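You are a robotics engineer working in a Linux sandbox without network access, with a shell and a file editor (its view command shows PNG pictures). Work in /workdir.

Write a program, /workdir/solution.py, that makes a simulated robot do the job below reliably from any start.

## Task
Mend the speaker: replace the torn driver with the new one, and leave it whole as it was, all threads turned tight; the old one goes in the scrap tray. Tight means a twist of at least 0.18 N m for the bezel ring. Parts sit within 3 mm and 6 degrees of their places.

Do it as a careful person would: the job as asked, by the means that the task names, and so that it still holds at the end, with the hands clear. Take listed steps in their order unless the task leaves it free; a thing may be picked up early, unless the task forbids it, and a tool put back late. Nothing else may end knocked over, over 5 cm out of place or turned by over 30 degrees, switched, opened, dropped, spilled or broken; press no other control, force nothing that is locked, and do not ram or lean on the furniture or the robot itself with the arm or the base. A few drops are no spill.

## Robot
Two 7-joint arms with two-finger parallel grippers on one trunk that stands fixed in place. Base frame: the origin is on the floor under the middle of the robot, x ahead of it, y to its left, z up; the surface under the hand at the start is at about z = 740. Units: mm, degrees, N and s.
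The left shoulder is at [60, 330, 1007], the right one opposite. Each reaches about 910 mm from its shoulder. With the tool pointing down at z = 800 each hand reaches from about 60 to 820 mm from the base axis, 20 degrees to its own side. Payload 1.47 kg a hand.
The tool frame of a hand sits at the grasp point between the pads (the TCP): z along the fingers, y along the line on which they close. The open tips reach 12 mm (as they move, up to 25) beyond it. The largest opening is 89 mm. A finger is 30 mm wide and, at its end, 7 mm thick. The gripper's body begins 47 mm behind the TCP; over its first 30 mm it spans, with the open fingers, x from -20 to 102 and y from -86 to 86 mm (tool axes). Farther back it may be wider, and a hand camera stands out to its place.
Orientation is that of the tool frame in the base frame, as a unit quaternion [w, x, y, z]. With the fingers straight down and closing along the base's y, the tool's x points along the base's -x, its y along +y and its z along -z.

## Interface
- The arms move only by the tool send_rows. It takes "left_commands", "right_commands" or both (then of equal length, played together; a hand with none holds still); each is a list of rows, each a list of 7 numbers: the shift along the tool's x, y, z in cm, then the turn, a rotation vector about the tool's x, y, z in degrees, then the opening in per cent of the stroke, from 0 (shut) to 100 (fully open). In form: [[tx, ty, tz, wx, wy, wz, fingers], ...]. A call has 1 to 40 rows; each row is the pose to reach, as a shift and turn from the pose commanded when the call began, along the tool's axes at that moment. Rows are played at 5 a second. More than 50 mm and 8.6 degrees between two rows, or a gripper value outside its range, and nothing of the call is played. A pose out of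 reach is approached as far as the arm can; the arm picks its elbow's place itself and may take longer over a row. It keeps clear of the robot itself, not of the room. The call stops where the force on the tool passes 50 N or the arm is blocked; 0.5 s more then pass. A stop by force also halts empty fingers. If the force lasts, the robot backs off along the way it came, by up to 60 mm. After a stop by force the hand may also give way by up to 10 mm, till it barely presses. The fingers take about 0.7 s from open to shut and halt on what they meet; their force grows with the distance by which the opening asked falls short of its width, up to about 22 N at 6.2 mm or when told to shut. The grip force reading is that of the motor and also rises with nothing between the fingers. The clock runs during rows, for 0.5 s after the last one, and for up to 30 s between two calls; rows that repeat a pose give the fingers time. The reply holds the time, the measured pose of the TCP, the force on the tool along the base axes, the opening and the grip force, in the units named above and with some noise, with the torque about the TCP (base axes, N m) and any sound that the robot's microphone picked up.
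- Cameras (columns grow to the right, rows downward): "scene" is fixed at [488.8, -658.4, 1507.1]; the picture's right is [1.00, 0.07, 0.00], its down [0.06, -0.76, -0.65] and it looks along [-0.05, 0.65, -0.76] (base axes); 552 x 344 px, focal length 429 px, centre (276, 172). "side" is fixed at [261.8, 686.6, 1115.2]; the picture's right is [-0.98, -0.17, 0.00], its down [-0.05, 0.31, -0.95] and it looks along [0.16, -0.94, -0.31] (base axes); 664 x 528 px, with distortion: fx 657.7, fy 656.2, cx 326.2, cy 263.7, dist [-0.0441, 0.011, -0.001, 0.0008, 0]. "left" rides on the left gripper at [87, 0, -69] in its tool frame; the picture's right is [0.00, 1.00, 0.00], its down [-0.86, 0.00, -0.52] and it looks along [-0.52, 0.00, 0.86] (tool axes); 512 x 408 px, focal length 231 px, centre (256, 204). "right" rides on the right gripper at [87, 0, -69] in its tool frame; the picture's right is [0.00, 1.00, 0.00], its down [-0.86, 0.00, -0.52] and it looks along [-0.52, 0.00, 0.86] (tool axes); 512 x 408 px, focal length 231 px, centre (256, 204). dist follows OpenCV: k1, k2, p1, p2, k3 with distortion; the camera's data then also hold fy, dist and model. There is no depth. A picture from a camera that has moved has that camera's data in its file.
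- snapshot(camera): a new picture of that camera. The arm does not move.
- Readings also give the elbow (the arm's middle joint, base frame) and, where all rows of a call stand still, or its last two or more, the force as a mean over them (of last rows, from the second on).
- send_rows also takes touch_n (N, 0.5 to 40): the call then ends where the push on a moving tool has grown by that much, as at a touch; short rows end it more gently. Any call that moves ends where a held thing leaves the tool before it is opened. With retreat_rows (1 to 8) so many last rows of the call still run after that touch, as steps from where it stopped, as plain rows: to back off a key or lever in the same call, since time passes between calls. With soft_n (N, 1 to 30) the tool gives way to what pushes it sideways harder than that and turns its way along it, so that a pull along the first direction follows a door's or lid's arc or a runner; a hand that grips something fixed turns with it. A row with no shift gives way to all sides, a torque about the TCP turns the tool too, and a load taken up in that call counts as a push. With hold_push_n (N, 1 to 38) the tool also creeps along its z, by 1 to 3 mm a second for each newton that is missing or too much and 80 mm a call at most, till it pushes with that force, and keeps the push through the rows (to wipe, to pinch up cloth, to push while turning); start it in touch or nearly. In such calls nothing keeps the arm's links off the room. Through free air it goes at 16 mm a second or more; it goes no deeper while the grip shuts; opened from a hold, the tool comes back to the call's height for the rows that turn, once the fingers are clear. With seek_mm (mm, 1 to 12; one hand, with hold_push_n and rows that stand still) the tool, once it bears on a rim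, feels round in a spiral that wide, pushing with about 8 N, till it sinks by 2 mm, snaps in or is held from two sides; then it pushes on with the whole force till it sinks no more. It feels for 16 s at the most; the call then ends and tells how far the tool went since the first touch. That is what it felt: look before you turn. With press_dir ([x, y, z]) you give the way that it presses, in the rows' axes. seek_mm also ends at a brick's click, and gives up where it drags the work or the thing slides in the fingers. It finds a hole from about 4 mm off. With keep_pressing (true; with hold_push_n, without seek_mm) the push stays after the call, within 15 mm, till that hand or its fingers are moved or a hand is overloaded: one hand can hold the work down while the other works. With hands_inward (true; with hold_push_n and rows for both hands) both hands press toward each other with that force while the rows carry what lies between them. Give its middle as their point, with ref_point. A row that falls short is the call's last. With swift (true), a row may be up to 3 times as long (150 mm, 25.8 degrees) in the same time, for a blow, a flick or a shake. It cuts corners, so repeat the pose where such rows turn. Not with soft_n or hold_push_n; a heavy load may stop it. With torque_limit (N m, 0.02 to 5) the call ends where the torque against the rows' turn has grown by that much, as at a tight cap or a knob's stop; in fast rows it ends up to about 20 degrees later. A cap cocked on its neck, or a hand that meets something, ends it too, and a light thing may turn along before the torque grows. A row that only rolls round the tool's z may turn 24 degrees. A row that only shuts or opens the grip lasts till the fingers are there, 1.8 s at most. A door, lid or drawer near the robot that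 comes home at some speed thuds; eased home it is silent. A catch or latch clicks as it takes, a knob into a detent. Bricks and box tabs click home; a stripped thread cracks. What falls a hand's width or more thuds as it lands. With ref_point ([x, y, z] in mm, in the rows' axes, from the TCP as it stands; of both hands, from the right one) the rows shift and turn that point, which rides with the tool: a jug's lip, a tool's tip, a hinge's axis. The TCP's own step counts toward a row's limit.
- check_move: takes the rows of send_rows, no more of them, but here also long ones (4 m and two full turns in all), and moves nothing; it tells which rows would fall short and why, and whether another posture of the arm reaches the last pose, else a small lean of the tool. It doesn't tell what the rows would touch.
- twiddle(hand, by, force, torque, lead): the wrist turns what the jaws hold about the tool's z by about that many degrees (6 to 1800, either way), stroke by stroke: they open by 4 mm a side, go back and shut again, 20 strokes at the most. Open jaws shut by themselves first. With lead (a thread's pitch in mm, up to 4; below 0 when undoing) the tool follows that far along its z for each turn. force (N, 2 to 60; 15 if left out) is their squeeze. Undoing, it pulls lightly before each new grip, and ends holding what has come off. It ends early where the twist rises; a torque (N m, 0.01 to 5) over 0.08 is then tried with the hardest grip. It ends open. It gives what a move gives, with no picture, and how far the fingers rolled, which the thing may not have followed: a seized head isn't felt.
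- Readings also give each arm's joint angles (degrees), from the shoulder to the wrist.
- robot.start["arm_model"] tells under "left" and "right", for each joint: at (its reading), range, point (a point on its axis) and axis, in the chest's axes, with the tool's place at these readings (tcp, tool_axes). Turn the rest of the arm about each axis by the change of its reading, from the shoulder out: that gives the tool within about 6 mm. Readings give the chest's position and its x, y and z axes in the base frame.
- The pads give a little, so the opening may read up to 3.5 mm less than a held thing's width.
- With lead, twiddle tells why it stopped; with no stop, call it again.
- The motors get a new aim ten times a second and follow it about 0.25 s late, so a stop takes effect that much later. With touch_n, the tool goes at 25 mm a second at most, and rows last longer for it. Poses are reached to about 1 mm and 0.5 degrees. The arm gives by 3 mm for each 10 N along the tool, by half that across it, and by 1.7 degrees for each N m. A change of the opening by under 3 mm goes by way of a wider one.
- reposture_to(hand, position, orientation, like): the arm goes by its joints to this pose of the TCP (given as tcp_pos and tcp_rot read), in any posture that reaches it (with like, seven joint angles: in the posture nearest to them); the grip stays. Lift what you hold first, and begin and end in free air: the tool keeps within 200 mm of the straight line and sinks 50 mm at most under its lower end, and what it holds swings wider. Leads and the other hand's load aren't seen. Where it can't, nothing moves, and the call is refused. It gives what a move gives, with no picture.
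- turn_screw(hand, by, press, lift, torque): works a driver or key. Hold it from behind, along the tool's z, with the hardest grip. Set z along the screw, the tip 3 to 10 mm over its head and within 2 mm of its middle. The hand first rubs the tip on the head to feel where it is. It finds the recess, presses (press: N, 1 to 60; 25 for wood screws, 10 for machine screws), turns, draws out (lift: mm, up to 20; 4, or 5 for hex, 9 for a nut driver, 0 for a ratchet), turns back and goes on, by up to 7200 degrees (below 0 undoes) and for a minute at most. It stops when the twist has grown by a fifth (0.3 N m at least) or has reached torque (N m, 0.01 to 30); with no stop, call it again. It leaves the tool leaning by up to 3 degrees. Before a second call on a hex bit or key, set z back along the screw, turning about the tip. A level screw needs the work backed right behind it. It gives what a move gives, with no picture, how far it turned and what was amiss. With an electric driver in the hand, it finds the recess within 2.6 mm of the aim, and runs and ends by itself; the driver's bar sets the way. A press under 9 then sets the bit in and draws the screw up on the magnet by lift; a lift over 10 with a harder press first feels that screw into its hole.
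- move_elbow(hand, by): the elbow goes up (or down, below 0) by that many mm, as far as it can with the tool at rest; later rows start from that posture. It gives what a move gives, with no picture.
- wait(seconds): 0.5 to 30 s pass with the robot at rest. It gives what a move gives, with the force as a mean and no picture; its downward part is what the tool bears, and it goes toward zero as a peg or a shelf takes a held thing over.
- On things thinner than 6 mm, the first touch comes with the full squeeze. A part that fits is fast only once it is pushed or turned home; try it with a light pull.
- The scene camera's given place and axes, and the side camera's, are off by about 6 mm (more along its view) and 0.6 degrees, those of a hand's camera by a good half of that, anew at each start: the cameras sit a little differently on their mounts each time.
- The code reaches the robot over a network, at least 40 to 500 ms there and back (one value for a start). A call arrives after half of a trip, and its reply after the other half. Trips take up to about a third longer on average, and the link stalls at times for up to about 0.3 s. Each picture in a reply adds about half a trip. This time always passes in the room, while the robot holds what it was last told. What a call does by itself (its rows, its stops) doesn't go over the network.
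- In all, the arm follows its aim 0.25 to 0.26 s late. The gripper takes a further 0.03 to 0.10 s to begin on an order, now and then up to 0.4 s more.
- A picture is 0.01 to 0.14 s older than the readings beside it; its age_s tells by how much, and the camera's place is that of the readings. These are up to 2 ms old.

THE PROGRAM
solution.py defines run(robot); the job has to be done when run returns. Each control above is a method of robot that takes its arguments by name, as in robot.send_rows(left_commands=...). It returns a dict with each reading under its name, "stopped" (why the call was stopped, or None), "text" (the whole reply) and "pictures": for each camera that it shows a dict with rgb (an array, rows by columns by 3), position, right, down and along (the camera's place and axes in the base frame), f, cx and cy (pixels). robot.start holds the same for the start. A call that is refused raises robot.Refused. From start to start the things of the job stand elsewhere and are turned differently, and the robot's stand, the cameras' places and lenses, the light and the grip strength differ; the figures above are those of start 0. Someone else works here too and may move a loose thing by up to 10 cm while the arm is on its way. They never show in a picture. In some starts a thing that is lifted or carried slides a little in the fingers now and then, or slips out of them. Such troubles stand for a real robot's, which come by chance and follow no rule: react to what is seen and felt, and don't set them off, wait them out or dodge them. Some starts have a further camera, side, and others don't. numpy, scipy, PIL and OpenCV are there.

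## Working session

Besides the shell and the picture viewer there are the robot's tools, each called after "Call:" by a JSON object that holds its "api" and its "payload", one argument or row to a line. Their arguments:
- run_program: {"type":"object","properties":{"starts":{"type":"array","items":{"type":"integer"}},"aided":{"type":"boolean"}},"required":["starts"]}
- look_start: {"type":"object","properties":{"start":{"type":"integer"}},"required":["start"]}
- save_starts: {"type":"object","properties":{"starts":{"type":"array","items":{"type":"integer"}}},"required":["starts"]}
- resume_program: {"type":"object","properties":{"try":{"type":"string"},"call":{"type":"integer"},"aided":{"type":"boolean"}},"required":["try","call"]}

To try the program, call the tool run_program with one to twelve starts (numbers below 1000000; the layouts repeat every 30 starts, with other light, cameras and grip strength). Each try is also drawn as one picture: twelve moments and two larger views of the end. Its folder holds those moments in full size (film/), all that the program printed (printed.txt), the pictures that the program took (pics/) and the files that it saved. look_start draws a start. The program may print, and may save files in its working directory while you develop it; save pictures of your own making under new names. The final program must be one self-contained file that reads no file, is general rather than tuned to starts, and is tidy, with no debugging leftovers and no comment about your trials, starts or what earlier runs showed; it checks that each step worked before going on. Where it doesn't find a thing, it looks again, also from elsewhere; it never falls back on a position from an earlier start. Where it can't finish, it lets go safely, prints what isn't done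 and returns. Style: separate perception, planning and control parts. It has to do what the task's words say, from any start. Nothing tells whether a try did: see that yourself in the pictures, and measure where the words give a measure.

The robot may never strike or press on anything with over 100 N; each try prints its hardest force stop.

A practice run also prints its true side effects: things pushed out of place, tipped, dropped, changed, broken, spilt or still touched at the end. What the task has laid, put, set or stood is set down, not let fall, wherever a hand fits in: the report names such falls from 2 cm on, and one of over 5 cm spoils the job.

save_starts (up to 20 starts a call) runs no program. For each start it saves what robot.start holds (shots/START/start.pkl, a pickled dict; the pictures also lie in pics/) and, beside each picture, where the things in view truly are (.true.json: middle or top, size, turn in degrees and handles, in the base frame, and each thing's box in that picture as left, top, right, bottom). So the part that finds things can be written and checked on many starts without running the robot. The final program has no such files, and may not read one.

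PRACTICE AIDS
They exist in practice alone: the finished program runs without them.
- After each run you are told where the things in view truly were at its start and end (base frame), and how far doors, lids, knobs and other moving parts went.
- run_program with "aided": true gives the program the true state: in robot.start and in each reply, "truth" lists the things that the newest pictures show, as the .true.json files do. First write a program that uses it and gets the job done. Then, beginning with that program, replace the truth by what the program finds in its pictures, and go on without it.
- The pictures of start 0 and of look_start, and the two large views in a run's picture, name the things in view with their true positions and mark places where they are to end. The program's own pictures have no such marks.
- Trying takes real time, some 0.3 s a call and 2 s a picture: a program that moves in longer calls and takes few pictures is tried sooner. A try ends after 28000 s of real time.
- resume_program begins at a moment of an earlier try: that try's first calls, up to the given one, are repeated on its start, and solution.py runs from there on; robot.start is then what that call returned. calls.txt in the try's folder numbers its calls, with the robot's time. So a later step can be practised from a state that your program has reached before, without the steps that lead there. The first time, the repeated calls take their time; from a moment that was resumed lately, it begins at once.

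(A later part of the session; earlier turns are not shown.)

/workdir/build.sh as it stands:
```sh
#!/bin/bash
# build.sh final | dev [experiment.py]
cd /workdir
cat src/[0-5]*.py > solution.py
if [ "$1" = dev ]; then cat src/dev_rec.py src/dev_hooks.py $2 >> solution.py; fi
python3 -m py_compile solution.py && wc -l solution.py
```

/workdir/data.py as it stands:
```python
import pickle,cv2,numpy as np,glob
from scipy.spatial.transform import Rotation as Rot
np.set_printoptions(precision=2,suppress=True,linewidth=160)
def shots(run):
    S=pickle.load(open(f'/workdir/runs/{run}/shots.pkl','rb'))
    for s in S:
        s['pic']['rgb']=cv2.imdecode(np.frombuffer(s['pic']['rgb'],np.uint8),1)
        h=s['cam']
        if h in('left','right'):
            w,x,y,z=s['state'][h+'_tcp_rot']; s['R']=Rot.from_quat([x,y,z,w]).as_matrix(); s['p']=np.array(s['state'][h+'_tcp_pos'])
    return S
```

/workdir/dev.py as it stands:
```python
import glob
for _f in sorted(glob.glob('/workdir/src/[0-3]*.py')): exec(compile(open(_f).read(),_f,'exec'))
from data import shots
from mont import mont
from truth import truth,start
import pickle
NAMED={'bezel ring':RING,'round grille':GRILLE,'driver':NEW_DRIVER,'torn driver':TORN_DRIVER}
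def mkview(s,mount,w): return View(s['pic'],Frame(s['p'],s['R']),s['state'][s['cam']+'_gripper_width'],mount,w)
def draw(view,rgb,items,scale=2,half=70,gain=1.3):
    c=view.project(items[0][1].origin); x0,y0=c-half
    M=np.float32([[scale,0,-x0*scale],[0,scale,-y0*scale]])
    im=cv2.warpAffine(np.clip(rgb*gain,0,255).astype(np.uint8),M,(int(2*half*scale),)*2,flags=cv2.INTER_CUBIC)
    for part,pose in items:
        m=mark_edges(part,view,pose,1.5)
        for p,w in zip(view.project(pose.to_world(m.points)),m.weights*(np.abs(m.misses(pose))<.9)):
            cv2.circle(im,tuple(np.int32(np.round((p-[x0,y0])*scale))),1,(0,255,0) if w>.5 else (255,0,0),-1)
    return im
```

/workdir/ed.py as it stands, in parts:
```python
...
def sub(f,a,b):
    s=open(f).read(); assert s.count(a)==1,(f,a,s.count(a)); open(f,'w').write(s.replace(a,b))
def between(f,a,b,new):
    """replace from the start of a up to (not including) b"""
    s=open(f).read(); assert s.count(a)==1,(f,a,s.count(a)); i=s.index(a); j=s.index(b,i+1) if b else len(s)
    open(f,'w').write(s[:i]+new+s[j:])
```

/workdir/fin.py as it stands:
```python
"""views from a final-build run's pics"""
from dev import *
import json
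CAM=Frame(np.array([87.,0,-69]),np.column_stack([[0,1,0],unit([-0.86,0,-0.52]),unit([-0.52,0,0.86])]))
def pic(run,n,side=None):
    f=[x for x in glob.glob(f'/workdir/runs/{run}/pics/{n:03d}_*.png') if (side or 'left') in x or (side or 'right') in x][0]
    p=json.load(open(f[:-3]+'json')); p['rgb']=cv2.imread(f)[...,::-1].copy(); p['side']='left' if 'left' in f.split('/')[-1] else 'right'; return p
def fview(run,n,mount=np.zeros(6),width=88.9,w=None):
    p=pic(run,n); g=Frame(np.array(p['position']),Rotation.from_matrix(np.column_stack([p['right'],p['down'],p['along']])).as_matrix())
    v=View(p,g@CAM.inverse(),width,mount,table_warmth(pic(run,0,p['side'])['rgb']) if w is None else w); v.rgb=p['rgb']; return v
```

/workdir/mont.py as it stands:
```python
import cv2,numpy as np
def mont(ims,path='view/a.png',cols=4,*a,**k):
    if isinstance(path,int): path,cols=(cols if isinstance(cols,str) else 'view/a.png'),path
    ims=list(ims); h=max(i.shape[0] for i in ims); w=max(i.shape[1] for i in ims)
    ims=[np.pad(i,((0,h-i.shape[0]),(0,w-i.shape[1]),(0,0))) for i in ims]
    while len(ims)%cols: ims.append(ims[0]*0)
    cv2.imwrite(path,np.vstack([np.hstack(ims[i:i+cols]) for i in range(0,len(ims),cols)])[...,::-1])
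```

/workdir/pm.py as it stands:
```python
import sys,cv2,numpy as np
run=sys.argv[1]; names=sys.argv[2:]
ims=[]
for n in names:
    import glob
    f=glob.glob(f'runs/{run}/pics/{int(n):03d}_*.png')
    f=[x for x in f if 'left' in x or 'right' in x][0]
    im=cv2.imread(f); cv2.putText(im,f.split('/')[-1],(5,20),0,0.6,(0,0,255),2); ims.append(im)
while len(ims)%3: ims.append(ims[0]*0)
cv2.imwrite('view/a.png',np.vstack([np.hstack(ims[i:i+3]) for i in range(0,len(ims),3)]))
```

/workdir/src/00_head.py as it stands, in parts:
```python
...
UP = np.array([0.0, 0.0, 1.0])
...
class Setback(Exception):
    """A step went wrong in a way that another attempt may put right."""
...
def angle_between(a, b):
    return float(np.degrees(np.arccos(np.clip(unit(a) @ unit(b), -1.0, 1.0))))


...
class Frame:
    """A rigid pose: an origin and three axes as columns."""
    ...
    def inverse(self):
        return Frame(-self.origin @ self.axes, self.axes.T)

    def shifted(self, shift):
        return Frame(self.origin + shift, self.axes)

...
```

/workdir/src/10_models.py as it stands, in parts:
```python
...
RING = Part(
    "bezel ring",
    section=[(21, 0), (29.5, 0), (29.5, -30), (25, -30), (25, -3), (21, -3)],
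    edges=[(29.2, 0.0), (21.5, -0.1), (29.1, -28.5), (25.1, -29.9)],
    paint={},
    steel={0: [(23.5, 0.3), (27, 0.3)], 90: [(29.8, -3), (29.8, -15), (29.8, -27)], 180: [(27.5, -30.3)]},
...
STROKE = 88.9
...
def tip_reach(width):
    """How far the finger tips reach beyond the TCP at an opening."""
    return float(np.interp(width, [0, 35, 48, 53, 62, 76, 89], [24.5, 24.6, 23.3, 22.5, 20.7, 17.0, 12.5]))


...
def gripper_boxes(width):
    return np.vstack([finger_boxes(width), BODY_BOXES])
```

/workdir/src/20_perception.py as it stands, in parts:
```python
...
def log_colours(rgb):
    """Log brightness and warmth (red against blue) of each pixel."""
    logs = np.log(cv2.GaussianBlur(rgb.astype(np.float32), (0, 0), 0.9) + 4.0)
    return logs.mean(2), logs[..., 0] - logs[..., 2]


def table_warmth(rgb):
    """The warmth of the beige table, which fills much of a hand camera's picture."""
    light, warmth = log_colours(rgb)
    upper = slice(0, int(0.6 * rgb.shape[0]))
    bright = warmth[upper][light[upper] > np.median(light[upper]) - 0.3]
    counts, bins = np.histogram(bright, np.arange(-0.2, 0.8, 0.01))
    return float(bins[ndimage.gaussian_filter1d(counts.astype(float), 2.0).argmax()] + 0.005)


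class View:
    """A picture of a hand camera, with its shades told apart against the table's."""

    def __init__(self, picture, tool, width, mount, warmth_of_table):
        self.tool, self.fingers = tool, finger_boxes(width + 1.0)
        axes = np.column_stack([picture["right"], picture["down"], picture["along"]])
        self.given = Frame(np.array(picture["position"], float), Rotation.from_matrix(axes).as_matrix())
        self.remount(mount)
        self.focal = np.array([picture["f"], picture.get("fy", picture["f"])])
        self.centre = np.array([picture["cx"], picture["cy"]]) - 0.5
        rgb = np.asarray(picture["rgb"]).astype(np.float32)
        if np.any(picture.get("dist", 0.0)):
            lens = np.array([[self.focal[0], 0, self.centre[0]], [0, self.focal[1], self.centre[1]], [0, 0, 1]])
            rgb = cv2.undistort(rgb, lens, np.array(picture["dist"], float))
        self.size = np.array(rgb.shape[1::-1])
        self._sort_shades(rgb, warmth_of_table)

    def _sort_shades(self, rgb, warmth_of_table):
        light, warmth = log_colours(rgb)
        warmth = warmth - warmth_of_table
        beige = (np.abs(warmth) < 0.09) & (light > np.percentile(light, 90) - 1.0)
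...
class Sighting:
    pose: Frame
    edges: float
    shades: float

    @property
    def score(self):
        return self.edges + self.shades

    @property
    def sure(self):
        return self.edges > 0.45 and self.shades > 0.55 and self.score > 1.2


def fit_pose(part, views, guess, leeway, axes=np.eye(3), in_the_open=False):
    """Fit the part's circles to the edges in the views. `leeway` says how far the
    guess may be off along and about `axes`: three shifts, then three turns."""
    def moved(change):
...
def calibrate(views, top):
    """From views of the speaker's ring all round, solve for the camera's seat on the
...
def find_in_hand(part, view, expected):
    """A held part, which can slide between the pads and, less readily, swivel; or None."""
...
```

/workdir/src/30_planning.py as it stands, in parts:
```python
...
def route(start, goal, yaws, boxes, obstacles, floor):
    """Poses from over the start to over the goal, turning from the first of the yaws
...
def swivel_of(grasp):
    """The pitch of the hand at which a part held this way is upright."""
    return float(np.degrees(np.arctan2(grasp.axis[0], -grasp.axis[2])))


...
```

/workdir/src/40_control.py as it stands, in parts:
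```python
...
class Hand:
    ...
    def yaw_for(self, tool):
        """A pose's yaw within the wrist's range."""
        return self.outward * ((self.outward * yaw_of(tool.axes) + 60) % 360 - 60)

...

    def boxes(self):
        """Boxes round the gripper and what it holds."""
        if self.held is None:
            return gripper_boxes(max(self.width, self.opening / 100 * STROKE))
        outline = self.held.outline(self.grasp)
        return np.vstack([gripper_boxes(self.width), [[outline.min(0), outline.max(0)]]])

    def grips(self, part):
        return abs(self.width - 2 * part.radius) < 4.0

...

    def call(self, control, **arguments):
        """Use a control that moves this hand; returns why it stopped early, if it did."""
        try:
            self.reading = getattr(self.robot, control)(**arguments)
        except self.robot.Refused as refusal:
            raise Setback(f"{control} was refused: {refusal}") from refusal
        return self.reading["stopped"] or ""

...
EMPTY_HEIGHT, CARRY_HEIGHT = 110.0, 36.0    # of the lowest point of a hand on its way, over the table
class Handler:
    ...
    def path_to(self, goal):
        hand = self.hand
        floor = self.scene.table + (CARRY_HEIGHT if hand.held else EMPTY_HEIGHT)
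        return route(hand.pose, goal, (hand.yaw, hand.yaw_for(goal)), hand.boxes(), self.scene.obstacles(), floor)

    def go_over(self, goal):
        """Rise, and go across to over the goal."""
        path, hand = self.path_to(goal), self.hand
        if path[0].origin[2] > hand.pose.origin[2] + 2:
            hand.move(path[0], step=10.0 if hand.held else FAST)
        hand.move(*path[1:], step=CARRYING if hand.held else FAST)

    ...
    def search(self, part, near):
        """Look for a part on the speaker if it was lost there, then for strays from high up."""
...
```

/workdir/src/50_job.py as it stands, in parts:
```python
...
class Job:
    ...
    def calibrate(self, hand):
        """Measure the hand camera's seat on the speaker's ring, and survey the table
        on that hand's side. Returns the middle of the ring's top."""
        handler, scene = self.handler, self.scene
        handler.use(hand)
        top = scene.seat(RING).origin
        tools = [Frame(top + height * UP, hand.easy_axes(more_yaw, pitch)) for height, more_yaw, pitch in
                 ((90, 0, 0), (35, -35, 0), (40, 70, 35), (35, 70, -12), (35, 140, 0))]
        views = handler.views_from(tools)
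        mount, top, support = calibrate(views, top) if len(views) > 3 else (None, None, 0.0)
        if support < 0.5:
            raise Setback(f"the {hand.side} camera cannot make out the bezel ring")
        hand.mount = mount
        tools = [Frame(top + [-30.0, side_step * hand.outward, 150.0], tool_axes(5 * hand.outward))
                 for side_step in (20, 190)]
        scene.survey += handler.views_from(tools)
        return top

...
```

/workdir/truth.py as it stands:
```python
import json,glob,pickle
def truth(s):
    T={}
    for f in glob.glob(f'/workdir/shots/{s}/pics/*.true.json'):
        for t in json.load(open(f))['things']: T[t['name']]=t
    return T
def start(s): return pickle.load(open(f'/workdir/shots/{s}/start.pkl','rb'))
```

View /workdir/view/a.png

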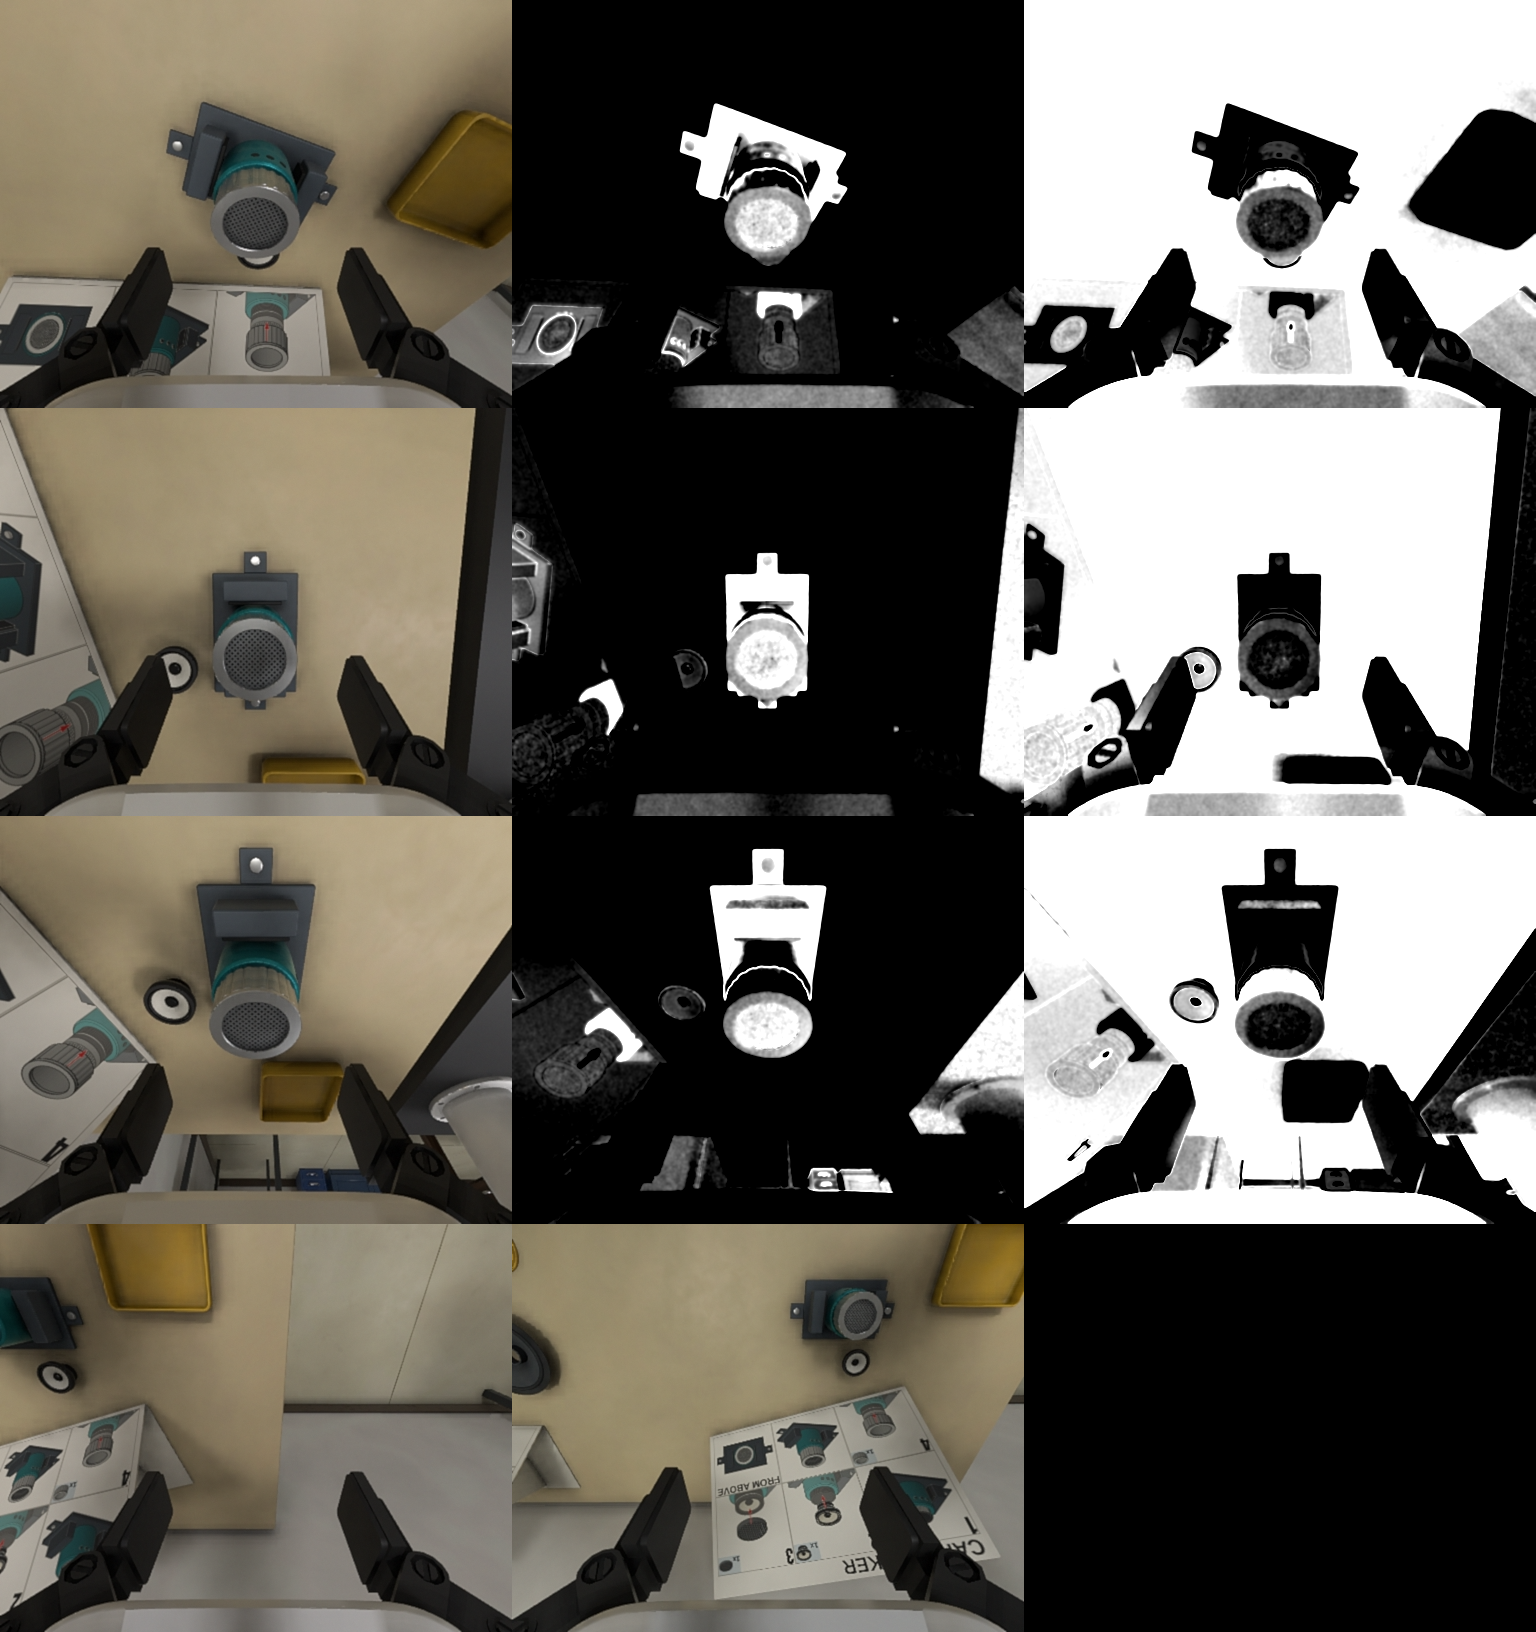

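```bash
cd /workdir && cat > a2.py <<'E'
from fin import *
import os
def peaks(rgb):
    light, warmth = log_colours(rgb)
    upper = slice(0, int(0.6 * rgb.shape[0]))
    bright = warmth[upper][light[upper] > np.median(light[upper]) - 0.3]
    counts, bins = np.histogram(bright, np.arange(-0.2, 0.8, 0.01))
    c=ndimage.gaussian_filter1d(counts.astype(float), 2.0); c/=c.max()
    return [(round(bins[i]+.005,2),round(c[i],2)) for i in range(1,len(c)-1) if c[i]>=c[i-1] and c[i]>c[i+1] and c[i]>.08]
for r in sorted(glob.glob('runs/02[356]_*')+glob.glob('runs/01[89]_*')+glob.glob('runs/02[01]_*')):
    run=r[5:]; o=run
    for side in ('left','right'):
        fs=sorted(glob.glob(f'{r}/pics/*_{side}.png'))
        if len(fs)<6: continue
        w=[table_warmth(cv2.imread(f)[...,::-1]) for f in fs[:6]]
        if abs(w[0]-np.median(w[1:]))>0.025 or np.ptp(w[1:])>0.05: print(run,side,np.round(w,2),peaks(cv2.imread(fs[0])[...,::-1]))
E
python3 a2.py | sed 's/np.float64//g'; ls runs/026_start71/pics | grep png | tr '\n' ' '; ls runs | wc -l
```

```text
023_start33 left [0.22 0.19 0.19 0.2  0.16 0.2 ] [((-0.02), (0.34)), ((0.08), (0.72)), ((0.22), (1.0))]
023_start37 left [0.31 0.3  0.29 0.3  0.25 0.3 ] [((0.06), (0.23)), ((0.16), (0.46)), ((0.31), (1.0))]
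025_start58 right [0.31 0.33 0.33 0.09 0.33 0.32] [((0.09), (0.12)), ((0.31), (1.0))]
026_start67 left [0.19 0.33 0.33 0.33 0.3  0.33] [((0.1), (0.43)), ((0.19), (1.0)), ((0.35), (0.92))]
000_left.png 000_right.png 000_scene.png 000_side.png 010_left.png 014_left.png 019_left.png 023_left.png 029_left.png 035_left.png 038_left.png 044_right.png 049_right.png 054_right.png 058_right.png 063_right.png 068_right.png 071_right.png 075_right.png 089_right.png 093_right.png 099_right.png 103_right.png 108_right.png 112_right.png 118_right.png 126_left.png 129_left.png 133_left.png 138_left.png 139_left.png 145_left.png 153_right.png 157_right.png 161_right.png 167_right.png 171_right.png 175_right.png 182_right.png 187_right.png 193_right.png 201_left.png 205_left.png 208_left.png 215_left.png 218_left.png 229_left.png 235_right.png 239_right.png 243_right.png 247_right.png 251_right.png 266_right.png 269_right.png 272_right.png 277_left.png 278_left.png 115
```

```bash
cd /workdir && python3 pm.py 026_start71 108 112 118 208 215 218 229 235 239
```

```text
(no output)
```

View /workdir/view/a.png

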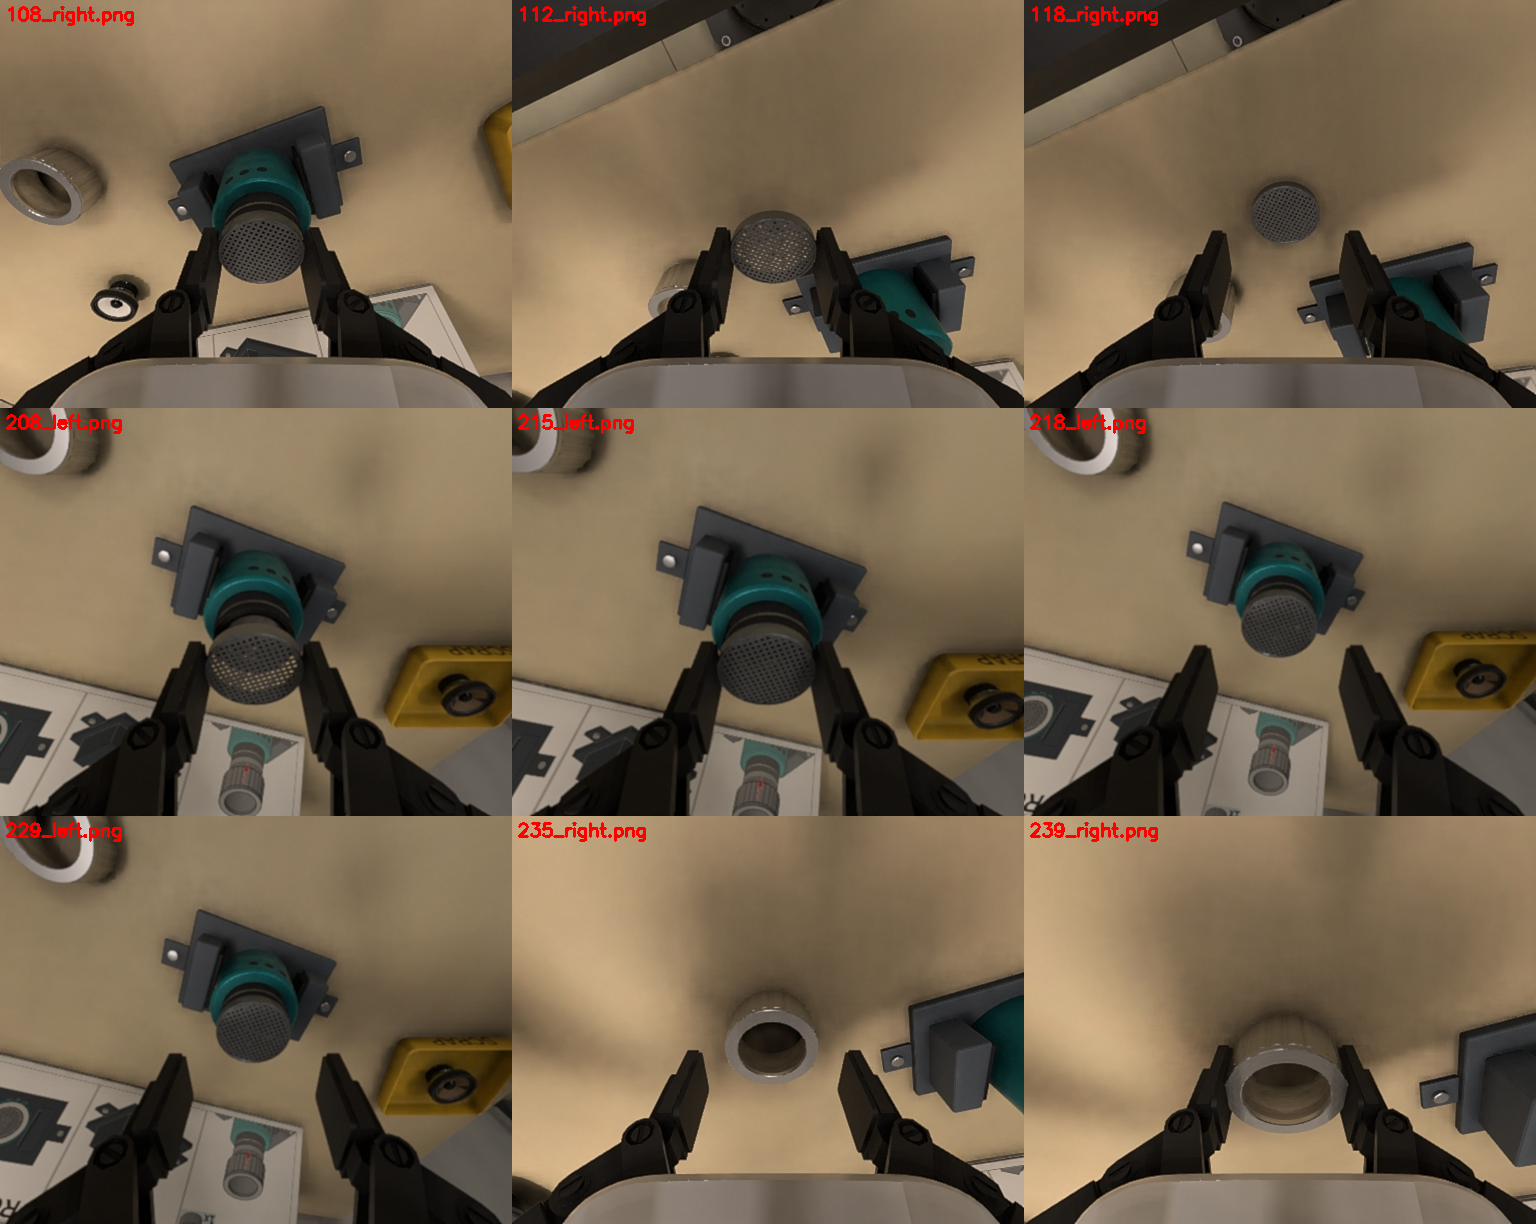

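```bash
cd /workdir && cat > a3.py <<'E'
from dev import *
import os
for r in sorted(glob.glob('runs/01[5-9]_*')+glob.glob('runs/02[0-5]_*')):
    if not os.path.exists(r+'/shots.pkl'): continue
    S=pickle.load(open(r+'/shots.pkl','rb'))
    k=[i for i,s in enumerate(S) if s['tag'].startswith('take bezel')]
    if not k: continue
    k=k[0]; c=None
    for s in S[:k]:
        if 'bezel ring' in s['truth']: c=np.array(s['truth']['bezel ring']['centre'])
    s=S[k]; h=s['cam']; t=s['truth']; w,x,y,z=s['state'][h+'_tcp_rot']; R=Rotation.from_quat([x,y,z,w]).as_matrix()
    o=f"{r[5:]:12s} {h[0]} ring {np.array(t['bezel ring']['centre'])-c} t{t['bezel ring']['tilt']} tooltilt {angle_between(-R[:,2],UP):.1f} F {s['state'][h+'_contact_force']}"
    for s in S[k+1:k+5]:
        if 'round grille' in s['truth']: g=s['truth']['round grille']; o+=f" grille {np.array(g['centre'])-c} t{g['tilt']}"; break
    print(o)
E
python3 a3.py
```

```text
015_start14  r ring [ 0.  0. 13.] t1 tooltilt 0.6 F [0.4, 0.1, -0.2] grille [0. 0. 8.] t0
015_start15  r ring [ 0.  0. 11.] t1 tooltilt 0.9 F [0.3, -0.1, 0.4] grille [0. 0. 8.] t0
015_start16  r ring [ 0. -1. 13.] t1 tooltilt 0.7 F [0.6, 0.6, -0.3] grille [0. 0. 8.] t0
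015_start17  r ring [ 0.  0. 11.] t0 tooltilt 0.3 F [-0.5, 0.2, -0.3] grille [0. 0. 8.] t0
015_start18  r ring [ 0.  0. 11.] t1 tooltilt 0.6 F [-0.2, -0.4, -0.1] grille [0. 0. 8.] t0
017_start14  r ring [ 0.  0. 11.] t0 tooltilt 0.0 F [-0.6, -0.3, -0.2] grille [0. 0. 8.] t0
017_start15  r ring [ 0.  0. 11.] t1 tooltilt 0.2 F [-0.1, -0.1, -0.4] grille [0. 0. 8.] t0
017_start16  r ring [ 0. -1. 12.] t0 tooltilt 0.2 F [0.4, 0.0, -0.8] grille [ 0. -1.  8.] t0
017_start17  r ring [ 0.  0. 11.] t1 tooltilt 0.6 F [0.4, 0.5, 0.3] grille [0. 0. 8.] t0
017_start18  r ring [ 0.  0. 11.] t1 tooltilt 0.3 F [0.2, -1.0, 0.1] grille [0. 0. 8.] t0
017_start19  r ring [ 0.  1. 12.] t0 tooltilt 0.8 F [0.3, 0.1, -1.4] grille [0. 0. 8.] t0
018_start20  r ring [ 1.  0. 11.] t0 tooltilt 0.1 F [0.1, -0.2, -1.2] grille [0. 0. 8.] t0
018_start21  r ring [ 0.  1. 12.] t1 tooltilt 0.8 F [0.6, 0.2, 0.7] grille [0. 0. 8.] t0
018_start22  r ring [ 0.  0. 11.] t0 tooltilt 1.1 F [-0.2, -0.1, -0.4] grille [0. 0. 8.] t0
018_start23  r ring [ 0.  0. 11.] t0 tooltilt 0.5 F [-0.3, -0.9, -1.0] grille [0. 0. 8.] t0
018_start24  l ring [-1. -1. 11.] t1 tooltilt 0.7 F [-0.5, 0.4, -0.4] grille [0. 0. 8.] t0
018_start25  r ring [ 0.  0. 12.] t1 tooltilt 0.6 F [0.3, -0.7, -1.1] grille [0. 0. 8.] t0
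019_start1   r ring [ 0.  0. 11.] t0 tooltilt 0.9 F [0.2, -0.3, 0.4] grille [0. 0. 8.] t0
019_start20  r ring [ 0.  0. 12.] t1 tooltilt 0.4 F [0.0, 0.1, -0.1] grille [0. 0. 8.] t0
019_start22  r ring [ 0.  0. 12.] t1 tooltilt 0.3 F [-0.2, -0.4, -0.1] grille [0. 0. 8.] t0
019_start25  r ring [-1.  1. 12.] t1 tooltilt 0.5 F [-0.9, -1.0, -0.5] grille [0. 1. 8.] t0
019_start26  r ring [ 0.  0. 11.] t0 tooltilt 0.6 F [-0.2, 0.9, -0.7] grille [0. 0. 8.] t0
019_start27  r ring [ 1.  0. 12.] t2 tooltilt 0.8 F [0.2, -0.3, -0.2] grille [1. 0. 8.] t0
019_start28  r ring [ 0.  0. 11.] t1 tooltilt 0.6 F [-0.4, 0.0, 0.5] grille [0. 0. 8.] t0
019_start29  r ring [ 0.  0. 12.] t1 tooltilt 0.4 F [0.2, 0.7, -0.6] grille [0. 0. 8.] t0
019_start3   l ring [ 0.  0. 11.] t1 tooltilt 0.6 F [0.3, 0.9, -0.1] grille [0. 0. 8.] t0
020_start24  l ring [ 0.  0. 11.] t1 tooltilt 0.5 F [0.7, -0.2, -1.2] grille [0. 0. 8.] t0
020_start25  r ring [-1.  1. 13.] t1 tooltilt 0.7 F [-0.5, 0.4, 0.1] grille [0. 0. 8.] t0
021_start25  r ring [ 0.  0. 11.] t1 tooltilt 0.4 F [-0.1, 0.2, -0.3] grille [0. 0. 8.] t0
021_start3   l ring [ 0.  0. 11.] t1 tooltilt 0.9 F [0.7, 0.4, -0.6] grille [-1.  0.  8.] t0
022_start2   r ring [ 0. -1. 12.] t1 tooltilt 0.2 F [0.9, 0.2, 0.4] grille [0. 0. 8.] t0
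022_start25  r ring [ 0.  0. 11.] t1 tooltilt 0.2 F [-0.2, 0.2, -0.7] grille [0. 0. 8.] t0
022_start3   l ring [ 0.  0. 12.] t1 tooltilt 0.9 F [-0.8, -0.2, 0.1] grille [ 1. -1.  8.] t0
022_start4   r ring [ 0.  1. 11.] t2 tooltilt 0.8 F [0.3, 0.1, -0.3] grille [-64. -86. -73.] t180
022_start5   r ring [ 0.  0. 11.] t0 tooltilt 0.2 F [-0.4, -0.4, 0.2] grille [0. 0. 8.] t0
022_start6   r ring [ 0.  0. 12.] t1 tooltilt 0.8 F [-0.2, -0.3, -0.5] grille [0. 0. 8.] t0
023_start30  r ring [ 0.  0. 12.] t1 tooltilt 0.6 F [-0.4, -0.7, 0.6] grille [0. 0. 8.] t0
023_start31  r ring [ 0.  0. 11.] t0 tooltilt 0.4 F [0.0, -0.4, -0.5] grille [0. 0. 8.] t0
023_start32  r ring [ 0.  0. 11.] t1 tooltilt 0.1 F [-0.4, 0.4, 0.3] grille [0. 0. 8.] t0
023_start33  l ring [-1.  0. 11.] t1 tooltilt 0.3 F [0.5, 0.1, 0.1] grille [-1.  0.  8.] t0
023_start34  r ring [ 0.  0. 13.] t1 tooltilt 0.6 F [0.8, 0.2, 0.1] grille [0. 0. 8.] t0
023_start35  r ring [ 0. -1. 13.] t2 tooltilt 0.5 F [0.4, -0.6, -0.7] grille [0. 0. 8.] t0
023_start36  r ring [ 0.  0. 12.] t0 tooltilt 0.1 F [-0.8, 0.3, -0.7] grille [0. 0. 8.] t0
023_start37  l ring [ 0.  0. 12.] t1 tooltilt 0.5 F [-0.3, 0.4, -0.6] grille [0. 0. 8.] t0
023_start38  r ring [ 0.  0. 11.] t1 tooltilt 0.8 F [-0.3, 0.0, -1.0] grille [0. 0. 8.] t0
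023_start39  r ring [ 0.  0. 11.] t2 tooltilt 1.1 F [-0.3, 0.3, -0.2] grille [0. 0. 8.] t0
023_start40  r ring [ 0.  0. 10.] t0 tooltilt 0.3 F [-0.4, -0.3, -0.1] grille [0. 0. 8.] t0
023_start41  r ring [ 1.  0. 12.] t1 tooltilt 0.2 F [-0.6, -0.5, -0.7] grille [0. 0. 8.] t0
024_start36  r ring [ 1.  1. 12.] t3 tooltilt 2.6 F [0.6, -0.7, 0.1] grille [0. 0. 8.] t0
024_start44  r ring [ 0.  0. 12.] t1 tooltilt 0.4 F [0.1, 0.1, -0.5] grille [0. 0. 8.] t0
024_start47  r ring [ 0.  0. 11.] t0 tooltilt 0.1 F [-0.1, 0.2, 0.6] grille [0. 0. 8.] t0
024_start50  r ring [ 0.  0. 12.] t1 tooltilt 0.3 F [0.1, -0.9, -0.6] grille [0. 0. 8.] t0
024_start53  r ring [ 0.  0. 11.] t1 tooltilt 0.3 F [0.1, 0.4, -0.2] grille [0. 0. 8.] t0
024_start54  l ring [ 0.  0. 11.] t1 tooltilt 0.3 F [0.1, -0.1, -0.3] grille [0. 0. 8.] t0
024_start55  r ring [ 0.  1. 13.] t2 tooltilt 1.5 F [-0.9, -1.0, 0.4] grille [0. 0. 8.] t0
024_start59  r ring [ 0.  0. 11.] t0 tooltilt 0.1 F [-0.1, -0.6, -0.1] grille [0. 0. 8.] t0
025_start42  r ring [ 1.  0. 12.] t1 tooltilt 0.6 F [0.3, 0.0, -0.3] grille [0. 0. 8.] t0
025_start43  l ring [ 0.  0. 11.] t1 tooltilt 0.5 F [0.5, -0.3, 0.0] grille [0. 0. 8.] t0
025_start45  r ring [ 0.  1. 11.] t1 tooltilt 0.1 F [0.7, 0.2, -0.2] grille [0. 0. 8.] t0
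025_start46  r ring [ 0.  1. 12.] t1 tooltilt 0.6 F [-0.3, -0.9, -0.7] grille [0. 0. 8.] t0
025_start48  r ring [ 1.  1. 12.] t1 tooltilt 1.0 F [-0.2, -0.5, -0.1] grille [0. 0. 8.] t0
025_start49  r ring [ 0.  0. 12.] t1 tooltilt 0.8 F [-0.7, 0.8, -0.5] grille [0. 0. 8.] t0
025_start51  r ring [ 1.  0. 11.] t0 tooltilt 0.7 F [-0.4, -0.1, 0.5] grille [0. 0. 8.] t0
025_start52  r ring [ 0.  0. 12.] t0 tooltilt 0.1 F [-0.2, -0.4, -0.7] grille [0. 0. 8.] t0
025_start56  r ring [ 0.  0. 11.] t1 tooltilt 0.6 F [0.2, 0.5, -1.5] grille [0. 0. 8.] t0
025_start57  r ring [ 0.  0. 11.] t1 tooltilt 0.3 F [-0.7, 0.1, -0.2] grille [0. 0. 8.] t0
025_start58  r ring [ 0.  0. 12.] t1 tooltilt 0.3 F [0.5, 0.3, -0.5] grille [0. 0. 8.] t0
025_start83  r ring [-1.  0. 11.] t0 tooltilt 0.1 F [0.0, -0.3, -0.3] grille [0. 0. 8.] t0
```

```bash
cd /workdir && cat > a4.py <<'E'
from fin import *
run='026_start61'
V=[fview(run,n) for n in (45,50,55,60,66)]
m,top,sup=calibrate(V,np.array([460,-60,835.])); print(m,top,sup)
g=Frame(np.array([0,0,-1.7]),np.diag([1.,-1,-1]))
for n in (92,96):
    v=fview(run,n,m,57.5); best=None
    for dz in (0,8,14):
        s=find_in_hand(RING,v,v.tool@g.shifted([0,0,dz]))
        if s: gg=v.tool.inverse()@s.pose; print(n,dz,'tcp',v.tool.origin,'grasp',gg.origin,round(swivel_of(gg),1),round(s.edges,2),round(s.shades,2))
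E
python3 a4.py; for r in runs/01[5-9]* runs/02[0-5]*; do [ -f $r/log.txt ] && awk -v r=$r '/take /{p=$4" "$5} /check_grasp/{print r,p,$0}' $r/log.txt; done | sed -E 's/\[ */[/g' | python3 -c "
import sys,re
for l in sys.stdin:
    m=re.search(r'grasp \[([^\]]*)\] sw (\S+)',l)
    x,y,z=map(float,m.group(1).split()); 
    if ('bezel' in l and z>2) or ('bezel' not in l and z>19.5) : print(l[:140].strip())
" | head -50
```

```text
[ 0.77 -1.65  1.18 -0.26  0.25 -0.03] [459.77 -60.29 835.73] 0.9375
92 0 tcp [460.13 -59.6  845.82] grasp [-0.37  0.13 -0.6 ] 0.0 0.84 0.81
92 8 tcp [460.13 -59.6  845.82] grasp [-0.32  0.14 -0.65] -0.0 0.82 0.81
92 14 tcp [460.13 -59.6  845.82] grasp [-2.64  0.11  2.58] -3.1 0.62 0.81
96 0 tcp [ 339.79 -161.01  806.96] grasp [-1.15 -0.23 21.69] -3.4 0.68 0.83
96 8 tcp [ 339.79 -161.01  806.96] grasp [-1.1  -0.24 21.63] -3.4 0.7 0.83
96 14 tcp [ 339.79 -161.01  806.96] grasp [-1.36 -0.3  21.92] -3.3 0.69 0.83
runs/015_start14 grille  [142 312s]     check_grasp -> True grasp [-7.4  0.3 27.5] sw -178.8 w 48.0
runs/015_start15 grille  [132 287s]     check_grasp -> True grasp [-14.5  -0.3  34.7] sw 168.1 w 48.1
runs/015_start15 grille  [136 297s]     check_grasp -> True grasp [-14.5  -1.1  43. ] sw 151.6 w 48.1
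runs/015_start15 grille  [142 309s]     check_grasp -> False grasp [-14.5  -1.1  43. ] sw 151.6 w 48.1
runs/015_start15 grille  [148 321s]     check_grasp -> False grasp [-14.5  -1.1  43. ] sw 151.6 w 48.1
runs/015_start15 grille  [154 334s]     check_grasp -> True grasp [-15.1  -1.3  43.1] sw 152.3 w 48.1
runs/015_start15 grille  [160 346s]     check_grasp -> False grasp [-15.1  -1.3  43.1] sw 152.3 w 48.1
runs/015_start15 grille  [166 361s]     check_grasp -> True grasp [-32.7  -1.6  49.1] sw 154.3 w 48.1
runs/015_start15 grille  [276 534s]     check_grasp -> True grasp [-12.5  -0.3  23.4] sw 170.8 w 47.6
runs/015_start15 grille  [280 545s]     check_grasp -> True grasp [-8.5 -0.1 32.1] sw 155.6 w 47.6
runs/015_start15 grille  [286 556s]     check_grasp -> False grasp [-8.5 -0.1 32.1] sw 155.6 w 47.6
runs/015_start16 grille  [128 295s]     check_grasp -> True grasp [-5.4 -0.2 21.2] sw 175.6 w 47.9
runs/015_start16 grille  [132 303s]     check_grasp -> True grasp [-7.7 -0.5 36.5] sw 165.8 w 47.9
runs/015_start16 grille  [155 321s]     check_grasp -> True grasp [-8.8  0.4 38.3] sw 165.0 w 47.9
runs/015_start16 grille  [169 337s]     check_grasp -> True grasp [-13.    0.4  35.6] sw 163.6 w 47.9
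runs/015_start17 grille  [163 314s]     check_grasp -> True grasp [-4.   0.2 30.6] sw 166.2 w 47.8
runs/015_start18 grille  [139 299s]     check_grasp -> True grasp [-10.1   0.8  35.6] sw 166.7 w 48.0
runs/015_start18 grille  [145 316s]     check_grasp -> True grasp [-27.1   0.7  41.6] sw 153.8 w 48.0
runs/015_start18 grille  [151 333s]     check_grasp -> True grasp [-27.5   0.3  41.1] sw 154.1 w 48.0
runs/015_start18 grille  [260 507s]     check_grasp -> True grasp [-11.4   0.5  27.4] sw -10.9 w 47.1
runs/015_start18 grille  [264 515s]     check_grasp -> True grasp [-11.8   1.4  45.1] sw -25.9 w 47.1
runs/015_start18 grille  [270 528s]     check_grasp -> True grasp [-12.1   1.7  45.6] sw -25.7 w 47.1
runs/015_start18 grille  [276 540s]     check_grasp -> True grasp [-22.    1.4  44.9] sw -25.5 w 47.1
runs/015_start18 grille  [282 556s]     check_grasp -> True grasp [-27.6   2.   50.3] sw -25.9 w 47.1
runs/015_start18 grille  [288 574s]     check_grasp -> True grasp [-30.2   1.4  52.5] sw -24.2 w 47.1
runs/015_start18 grille  [294 584s]     check_grasp -> True grasp [-31.2   1.1  53.9] sw -24.2 w 47.1
runs/015_start18 grille  [300 594s]     check_grasp -> True grasp [-38.2   0.6  52.8] sw -38.1 w 47.1
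runs/015_start18 grille  [308 609s]     check_grasp -> False grasp [-38.2   0.6  52.8] sw -38.1 w 47.1
runs/015_start18 grille  [314 621s]     check_grasp -> False grasp [-38.2   0.6  52.8] sw -38.1 w 47.1
runs/018_start22 torn driver [337 616s]     check_grasp -> False grasp [-4.  -0.1 32.6] sw -179.8 w 47.8
runs/018_start22 torn driver [343 627s]     check_grasp -> False grasp [-4.  -0.1 32.6] sw -179.8 w 47.8
runs/018_start22 torn driver [357 640s]     check_grasp -> False grasp [-4.  -0.1 32.6] sw -179.8 w 47.8
runs/018_start22 torn driver [371 658s]     check_grasp -> False grasp [-4.  -0.1 32.6] sw -179.8 w 47.8
runs/018_start22 torn driver [375 667s]     check_grasp -> True grasp [-8.5  0.7 43.8] sw 171.0 w 47.8
runs/018_start22 torn driver [380 678s]     check_grasp -> True grasp [-8.  -0.1 43. ] sw 170.3 w 47.8
runs/018_start22 torn driver [394 691s]     check_grasp -> True grasp [-8.1 -0.2 43.5] sw 170.0 w 47.8
runs/018_start22 torn driver [402 709s]     check_grasp -> True grasp [-7.2 -0.1 43.2] sw 168.7 w 47.8
runs/018_start22 torn driver [409 720s]     check_grasp -> True grasp [-7.1  0.1 42.5] sw 168.2 w 47.8
runs/019_start28 bezel ring [72 204s]     check_grasp -> True grasp [-1.4 -0.   3.3] sw 0.7 w 57.0
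runs/021_start25 bezel ring [218 788s]     check_grasp -> True grasp [0.3 0.4 9.8] sw 0.1 w 56.8
runs/023_start30 bezel ring [204 420s]     check_grasp -> True grasp [-0.2  0.2  7.7] sw 0.4 w 56.9
runs/023_start30 bezel ring [210 430s]     check_grasp -> True grasp [-0.1  0.3  7.5] sw 0.1 w 56.9
runs/023_start30 bezel ring [216 438s]     check_grasp -> True grasp [0.1 0.8 7.4] sw 0.0 w 56.9
runs/023_start35 bezel ring [186 366s]     check_grasp -> True grasp [0.5 -0.3  3.5] sw 0.8 w 56.9
runs/023_start35 bezel ring [190 374s]     check_grasp -> True grasp [0.5 -0.2  3.6] sw 0.5 w 56.9
runs/023_start35 bezel ring [196 381s]     check_grasp -> True grasp [0.5 -0.5  3.3] sw 0.8 w 56.9
runs/024_start54 bezel ring [288 506s]     check_grasp -> True grasp [-1.7 -0.1 15.3] sw 1.6 w 56.9
runs/024_start54 bezel ring [292 515s]     check_grasp -> True grasp [-1.7  0.2 15.2] sw 1.3 w 56.9
runs/024_start54 bezel ring [296 520s]     check_grasp -> True grasp [-1.1 -0.1 15.1] sw 1.3 w 56.9
runs/024_start54 bezel ring [302 527s]     check_grasp -> True grasp [-1.2  0.1 14.5] sw 1.0 w 56.9
```

```bash
cd /workdir && cat ed.py && python3 - <<'E'
from ed import *
between(P,'def table_warmth(rgb):','class View:','''def table_warmth(rgb):
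    """The warmth of the beige table: of the tones that fill much of a hand camera's
    picture, it is warmer than those of floor, wall and paper."""
    light, warmth = log_colours(rgb)
    upper = slice(0, int(0.6 * rgb.shape[0]))
    bright = warmth[upper][light[upper] > np.median(light[upper]) - 0.3]
    counts, bins = np.histogram(bright, np.arange(-0.2, 0.8, 0.01))
    counts = ndimage.gaussian_filter1d(counts.astype(float), 2.0)
    peaks = (counts == ndimage.maximum_filter1d(counts, 11)) & (counts >= 0.2 * counts.max())
    return float(bins[:-1][peaks].max() + 0.005)


''')
sub(P,'''        self.size = np.array(rgb.shape[1::-1])
        self._sort_shades(rgb, warmth_of_table)

    def _sort_shades(self, rgb, warmth_of_table):
        light, warmth = log_colours(rgb)
''','''        self.rgb, self.size = rgb, np.array(rgb.shape[1::-1])
        self.sort_shades(warmth_of_table)

    def sort_shades(self, warmth_of_table):
        rgb = self.rgb
        light, warmth = log_colours(rgb)
''')
sub(C,'''    def boxes(self):
        """Boxes round the gripper and what it holds."""
        if self.held is None:
            return gripper_boxes(max(self.width, self.opening / 100 * STROKE))
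        outline = self.held.outline(self.grasp)
        return np.vstack([gripper_boxes(self.width), [[outline.min(0), outline.max(0)]]])
''','''    @property
    def slack(self):
        """How much farther the held part could slide toward the finger tips and still be held."""
        return max(tip_reach(self.width) + 1.0 - self.held.outline(self.grasp)[:, 2].min(), 0.0)

    def boxes(self):
        """Boxes round the gripper and round what it holds, wherever that may slide."""
        if self.held is None:
            return gripper_boxes(max(self.width, self.opening / 100 * STROKE))
        outline = self.held.outline(self.grasp)
        return np.vstack([gripper_boxes(self.width), [[outline.min(0), outline.max(0) + [0.0, 0.0, self.slack]]]])
''')
sub(C,'''    def call(self, control, **arguments):''','''    def balance_colours(self, views):
        """Learn the table's tone from this camera's views of it, and read them anew."""
        self.warmth = float(np.median([table_warmth(view.rgb) for view in views]))
        for view in views:
            view.sort_shades(self.warmth)

    def call(self, control, **arguments):''')
sub(C,"(CARRY_HEIGHT if hand.held else EMPTY_HEIGHT)","(CARRY_HEIGHT - hand.slack if hand.held else EMPTY_HEIGHT)")
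sub(J,'''        mount, top, support = calibrate(views, top) if len(views) > 3 else (None, None, 0.0)
''','''        if len(views) < 4:
            raise Setback(f"the {hand.side} hand cannot look at the speaker from all sides")
        hand.balance_colours(views)
        mount, top, support = calibrate(views, top)
''')
E
grep -n "boxes()" src/*.py; ls shots | wc -l; cat > a5.py <<'E'
from fin import *
def old(rgb):
    light, warmth = log_colours(rgb)
    upper = slice(0, int(0.6 * rgb.shape[0]))
    bright = warmth[upper][light[upper] > np.median(light[upper]) - 0.3]
    counts, bins = np.histogram(bright, np.arange(-0.2, 0.8, 0.01))
    return float(bins[ndimage.gaussian_filter1d(counts.astype(float), 2.0).argmax()] + 0.005)
D=[];A=[]
for r in sorted(glob.glob('runs/02[0-6]_*')+glob.glob('runs/01[589]_*')):
    for side in ('left','right'):
        fs=sorted(glob.glob(f'{r}/pics/*_{side}.png'))
        if len(fs)<6: continue
        ims=[cv2.imread(f)[...,::-1] for f in fs[:6]]; w=[table_warmth(i) for i in ims]
        D.append(old(ims[0])-np.median(w[1:])); A.append(np.median(w[1:]))
        if abs(w[0]-np.median(w[1:]))>0.025 or np.ptp(w[1:])>0.05: print(r,side,np.round(w,2),old(ims[0]))
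print(np.percentile(D,[0,5,50,95,100]),np.percentile(A,[0,5,50,95,100]))
E
python3 a5.py
```

```text
C='src/40_control.py'; P='src/20_perception.py'; J='src/50_job.py'; M='src/10_models.py'; L='src/30_planning.py'; H='src/00_head.py'; D='src/dev_hooks.py'
def sub(f,a,b):
    s=open(f).read(); assert s.count(a)==1,(f,a,s.count(a)); open(f,'w').write(s.replace(a,b))
def between(f,a,b,new):
    """replace from the start of a up to (not including) b"""
    s=open(f).read(); assert s.count(a)==1,(f,a,s.count(a)); i=s.index(a); j=s.index(b,i+1) if b else len(s)
    open(f,'w').write(s[:i]+new+s[j:])
src/40_control.py:246:        return route(hand.pose, goal, (hand.yaw, hand.yaw_for(goal)), hand.boxes(), self.scene.obstacles(), floor)
src/40_control.py:278:        tool = raised_clear(tool, self.hand.boxes(), self.scene.obstacles(), self.scene.table + 65, margin=20)
30
runs/023_start33 left [0.22 0.19 0.19 0.2  0.16 0.2 ] 0.21500000000000036
runs/023_start37 left [0.31 0.3  0.29 0.3  0.25 0.3 ] 0.30500000000000044
[-0.14 -0.01  0.    0.02  0.03] [0.12 0.19 0.29 0.42 0.56]
```

```bash
cd /workdir && python3 - <<'E'
from ed import *
between(C,'''    @property
    def slack(self):''','    def grips(self, part):','''    def slack(self):
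        """How much farther a held part could slide toward the finger tips and still be held."""
        if self.held is None:
            return 0.0
        return max(tip_reach(self.width) + 1.0 - self.held.outline(self.grasp)[:, 2].min(), 0.0)

    def boxes(self):
        """Boxes round the gripper and what it holds."""
        if self.held is None:
            return gripper_boxes(max(self.width, self.opening / 100 * STROKE))
        outline = self.held.outline(self.grasp)
        return np.vstack([gripper_boxes(self.width), [[outline.min(0), outline.max(0)]]])

''')
between(C,'    def path_to(self, goal):','    def go_over(','''    def path_to(self, goal):
        """The way to over a goal, with room for a held part to slide down in the fingers."""
        hand, obstacles = self.hand, self.scene.obstacles()
        obstacles = np.vstack([obstacles, obstacles + hand.slack() * UP])
        floor = self.scene.table + (CARRY_HEIGHT if hand.held else EMPTY_HEIGHT)
        return route(hand.pose, goal, (hand.yaw, hand.yaw_for(goal)), hand.boxes(), obstacles, floor)

''')
E
./build.sh dev
```

```text
1998 solution.py
```

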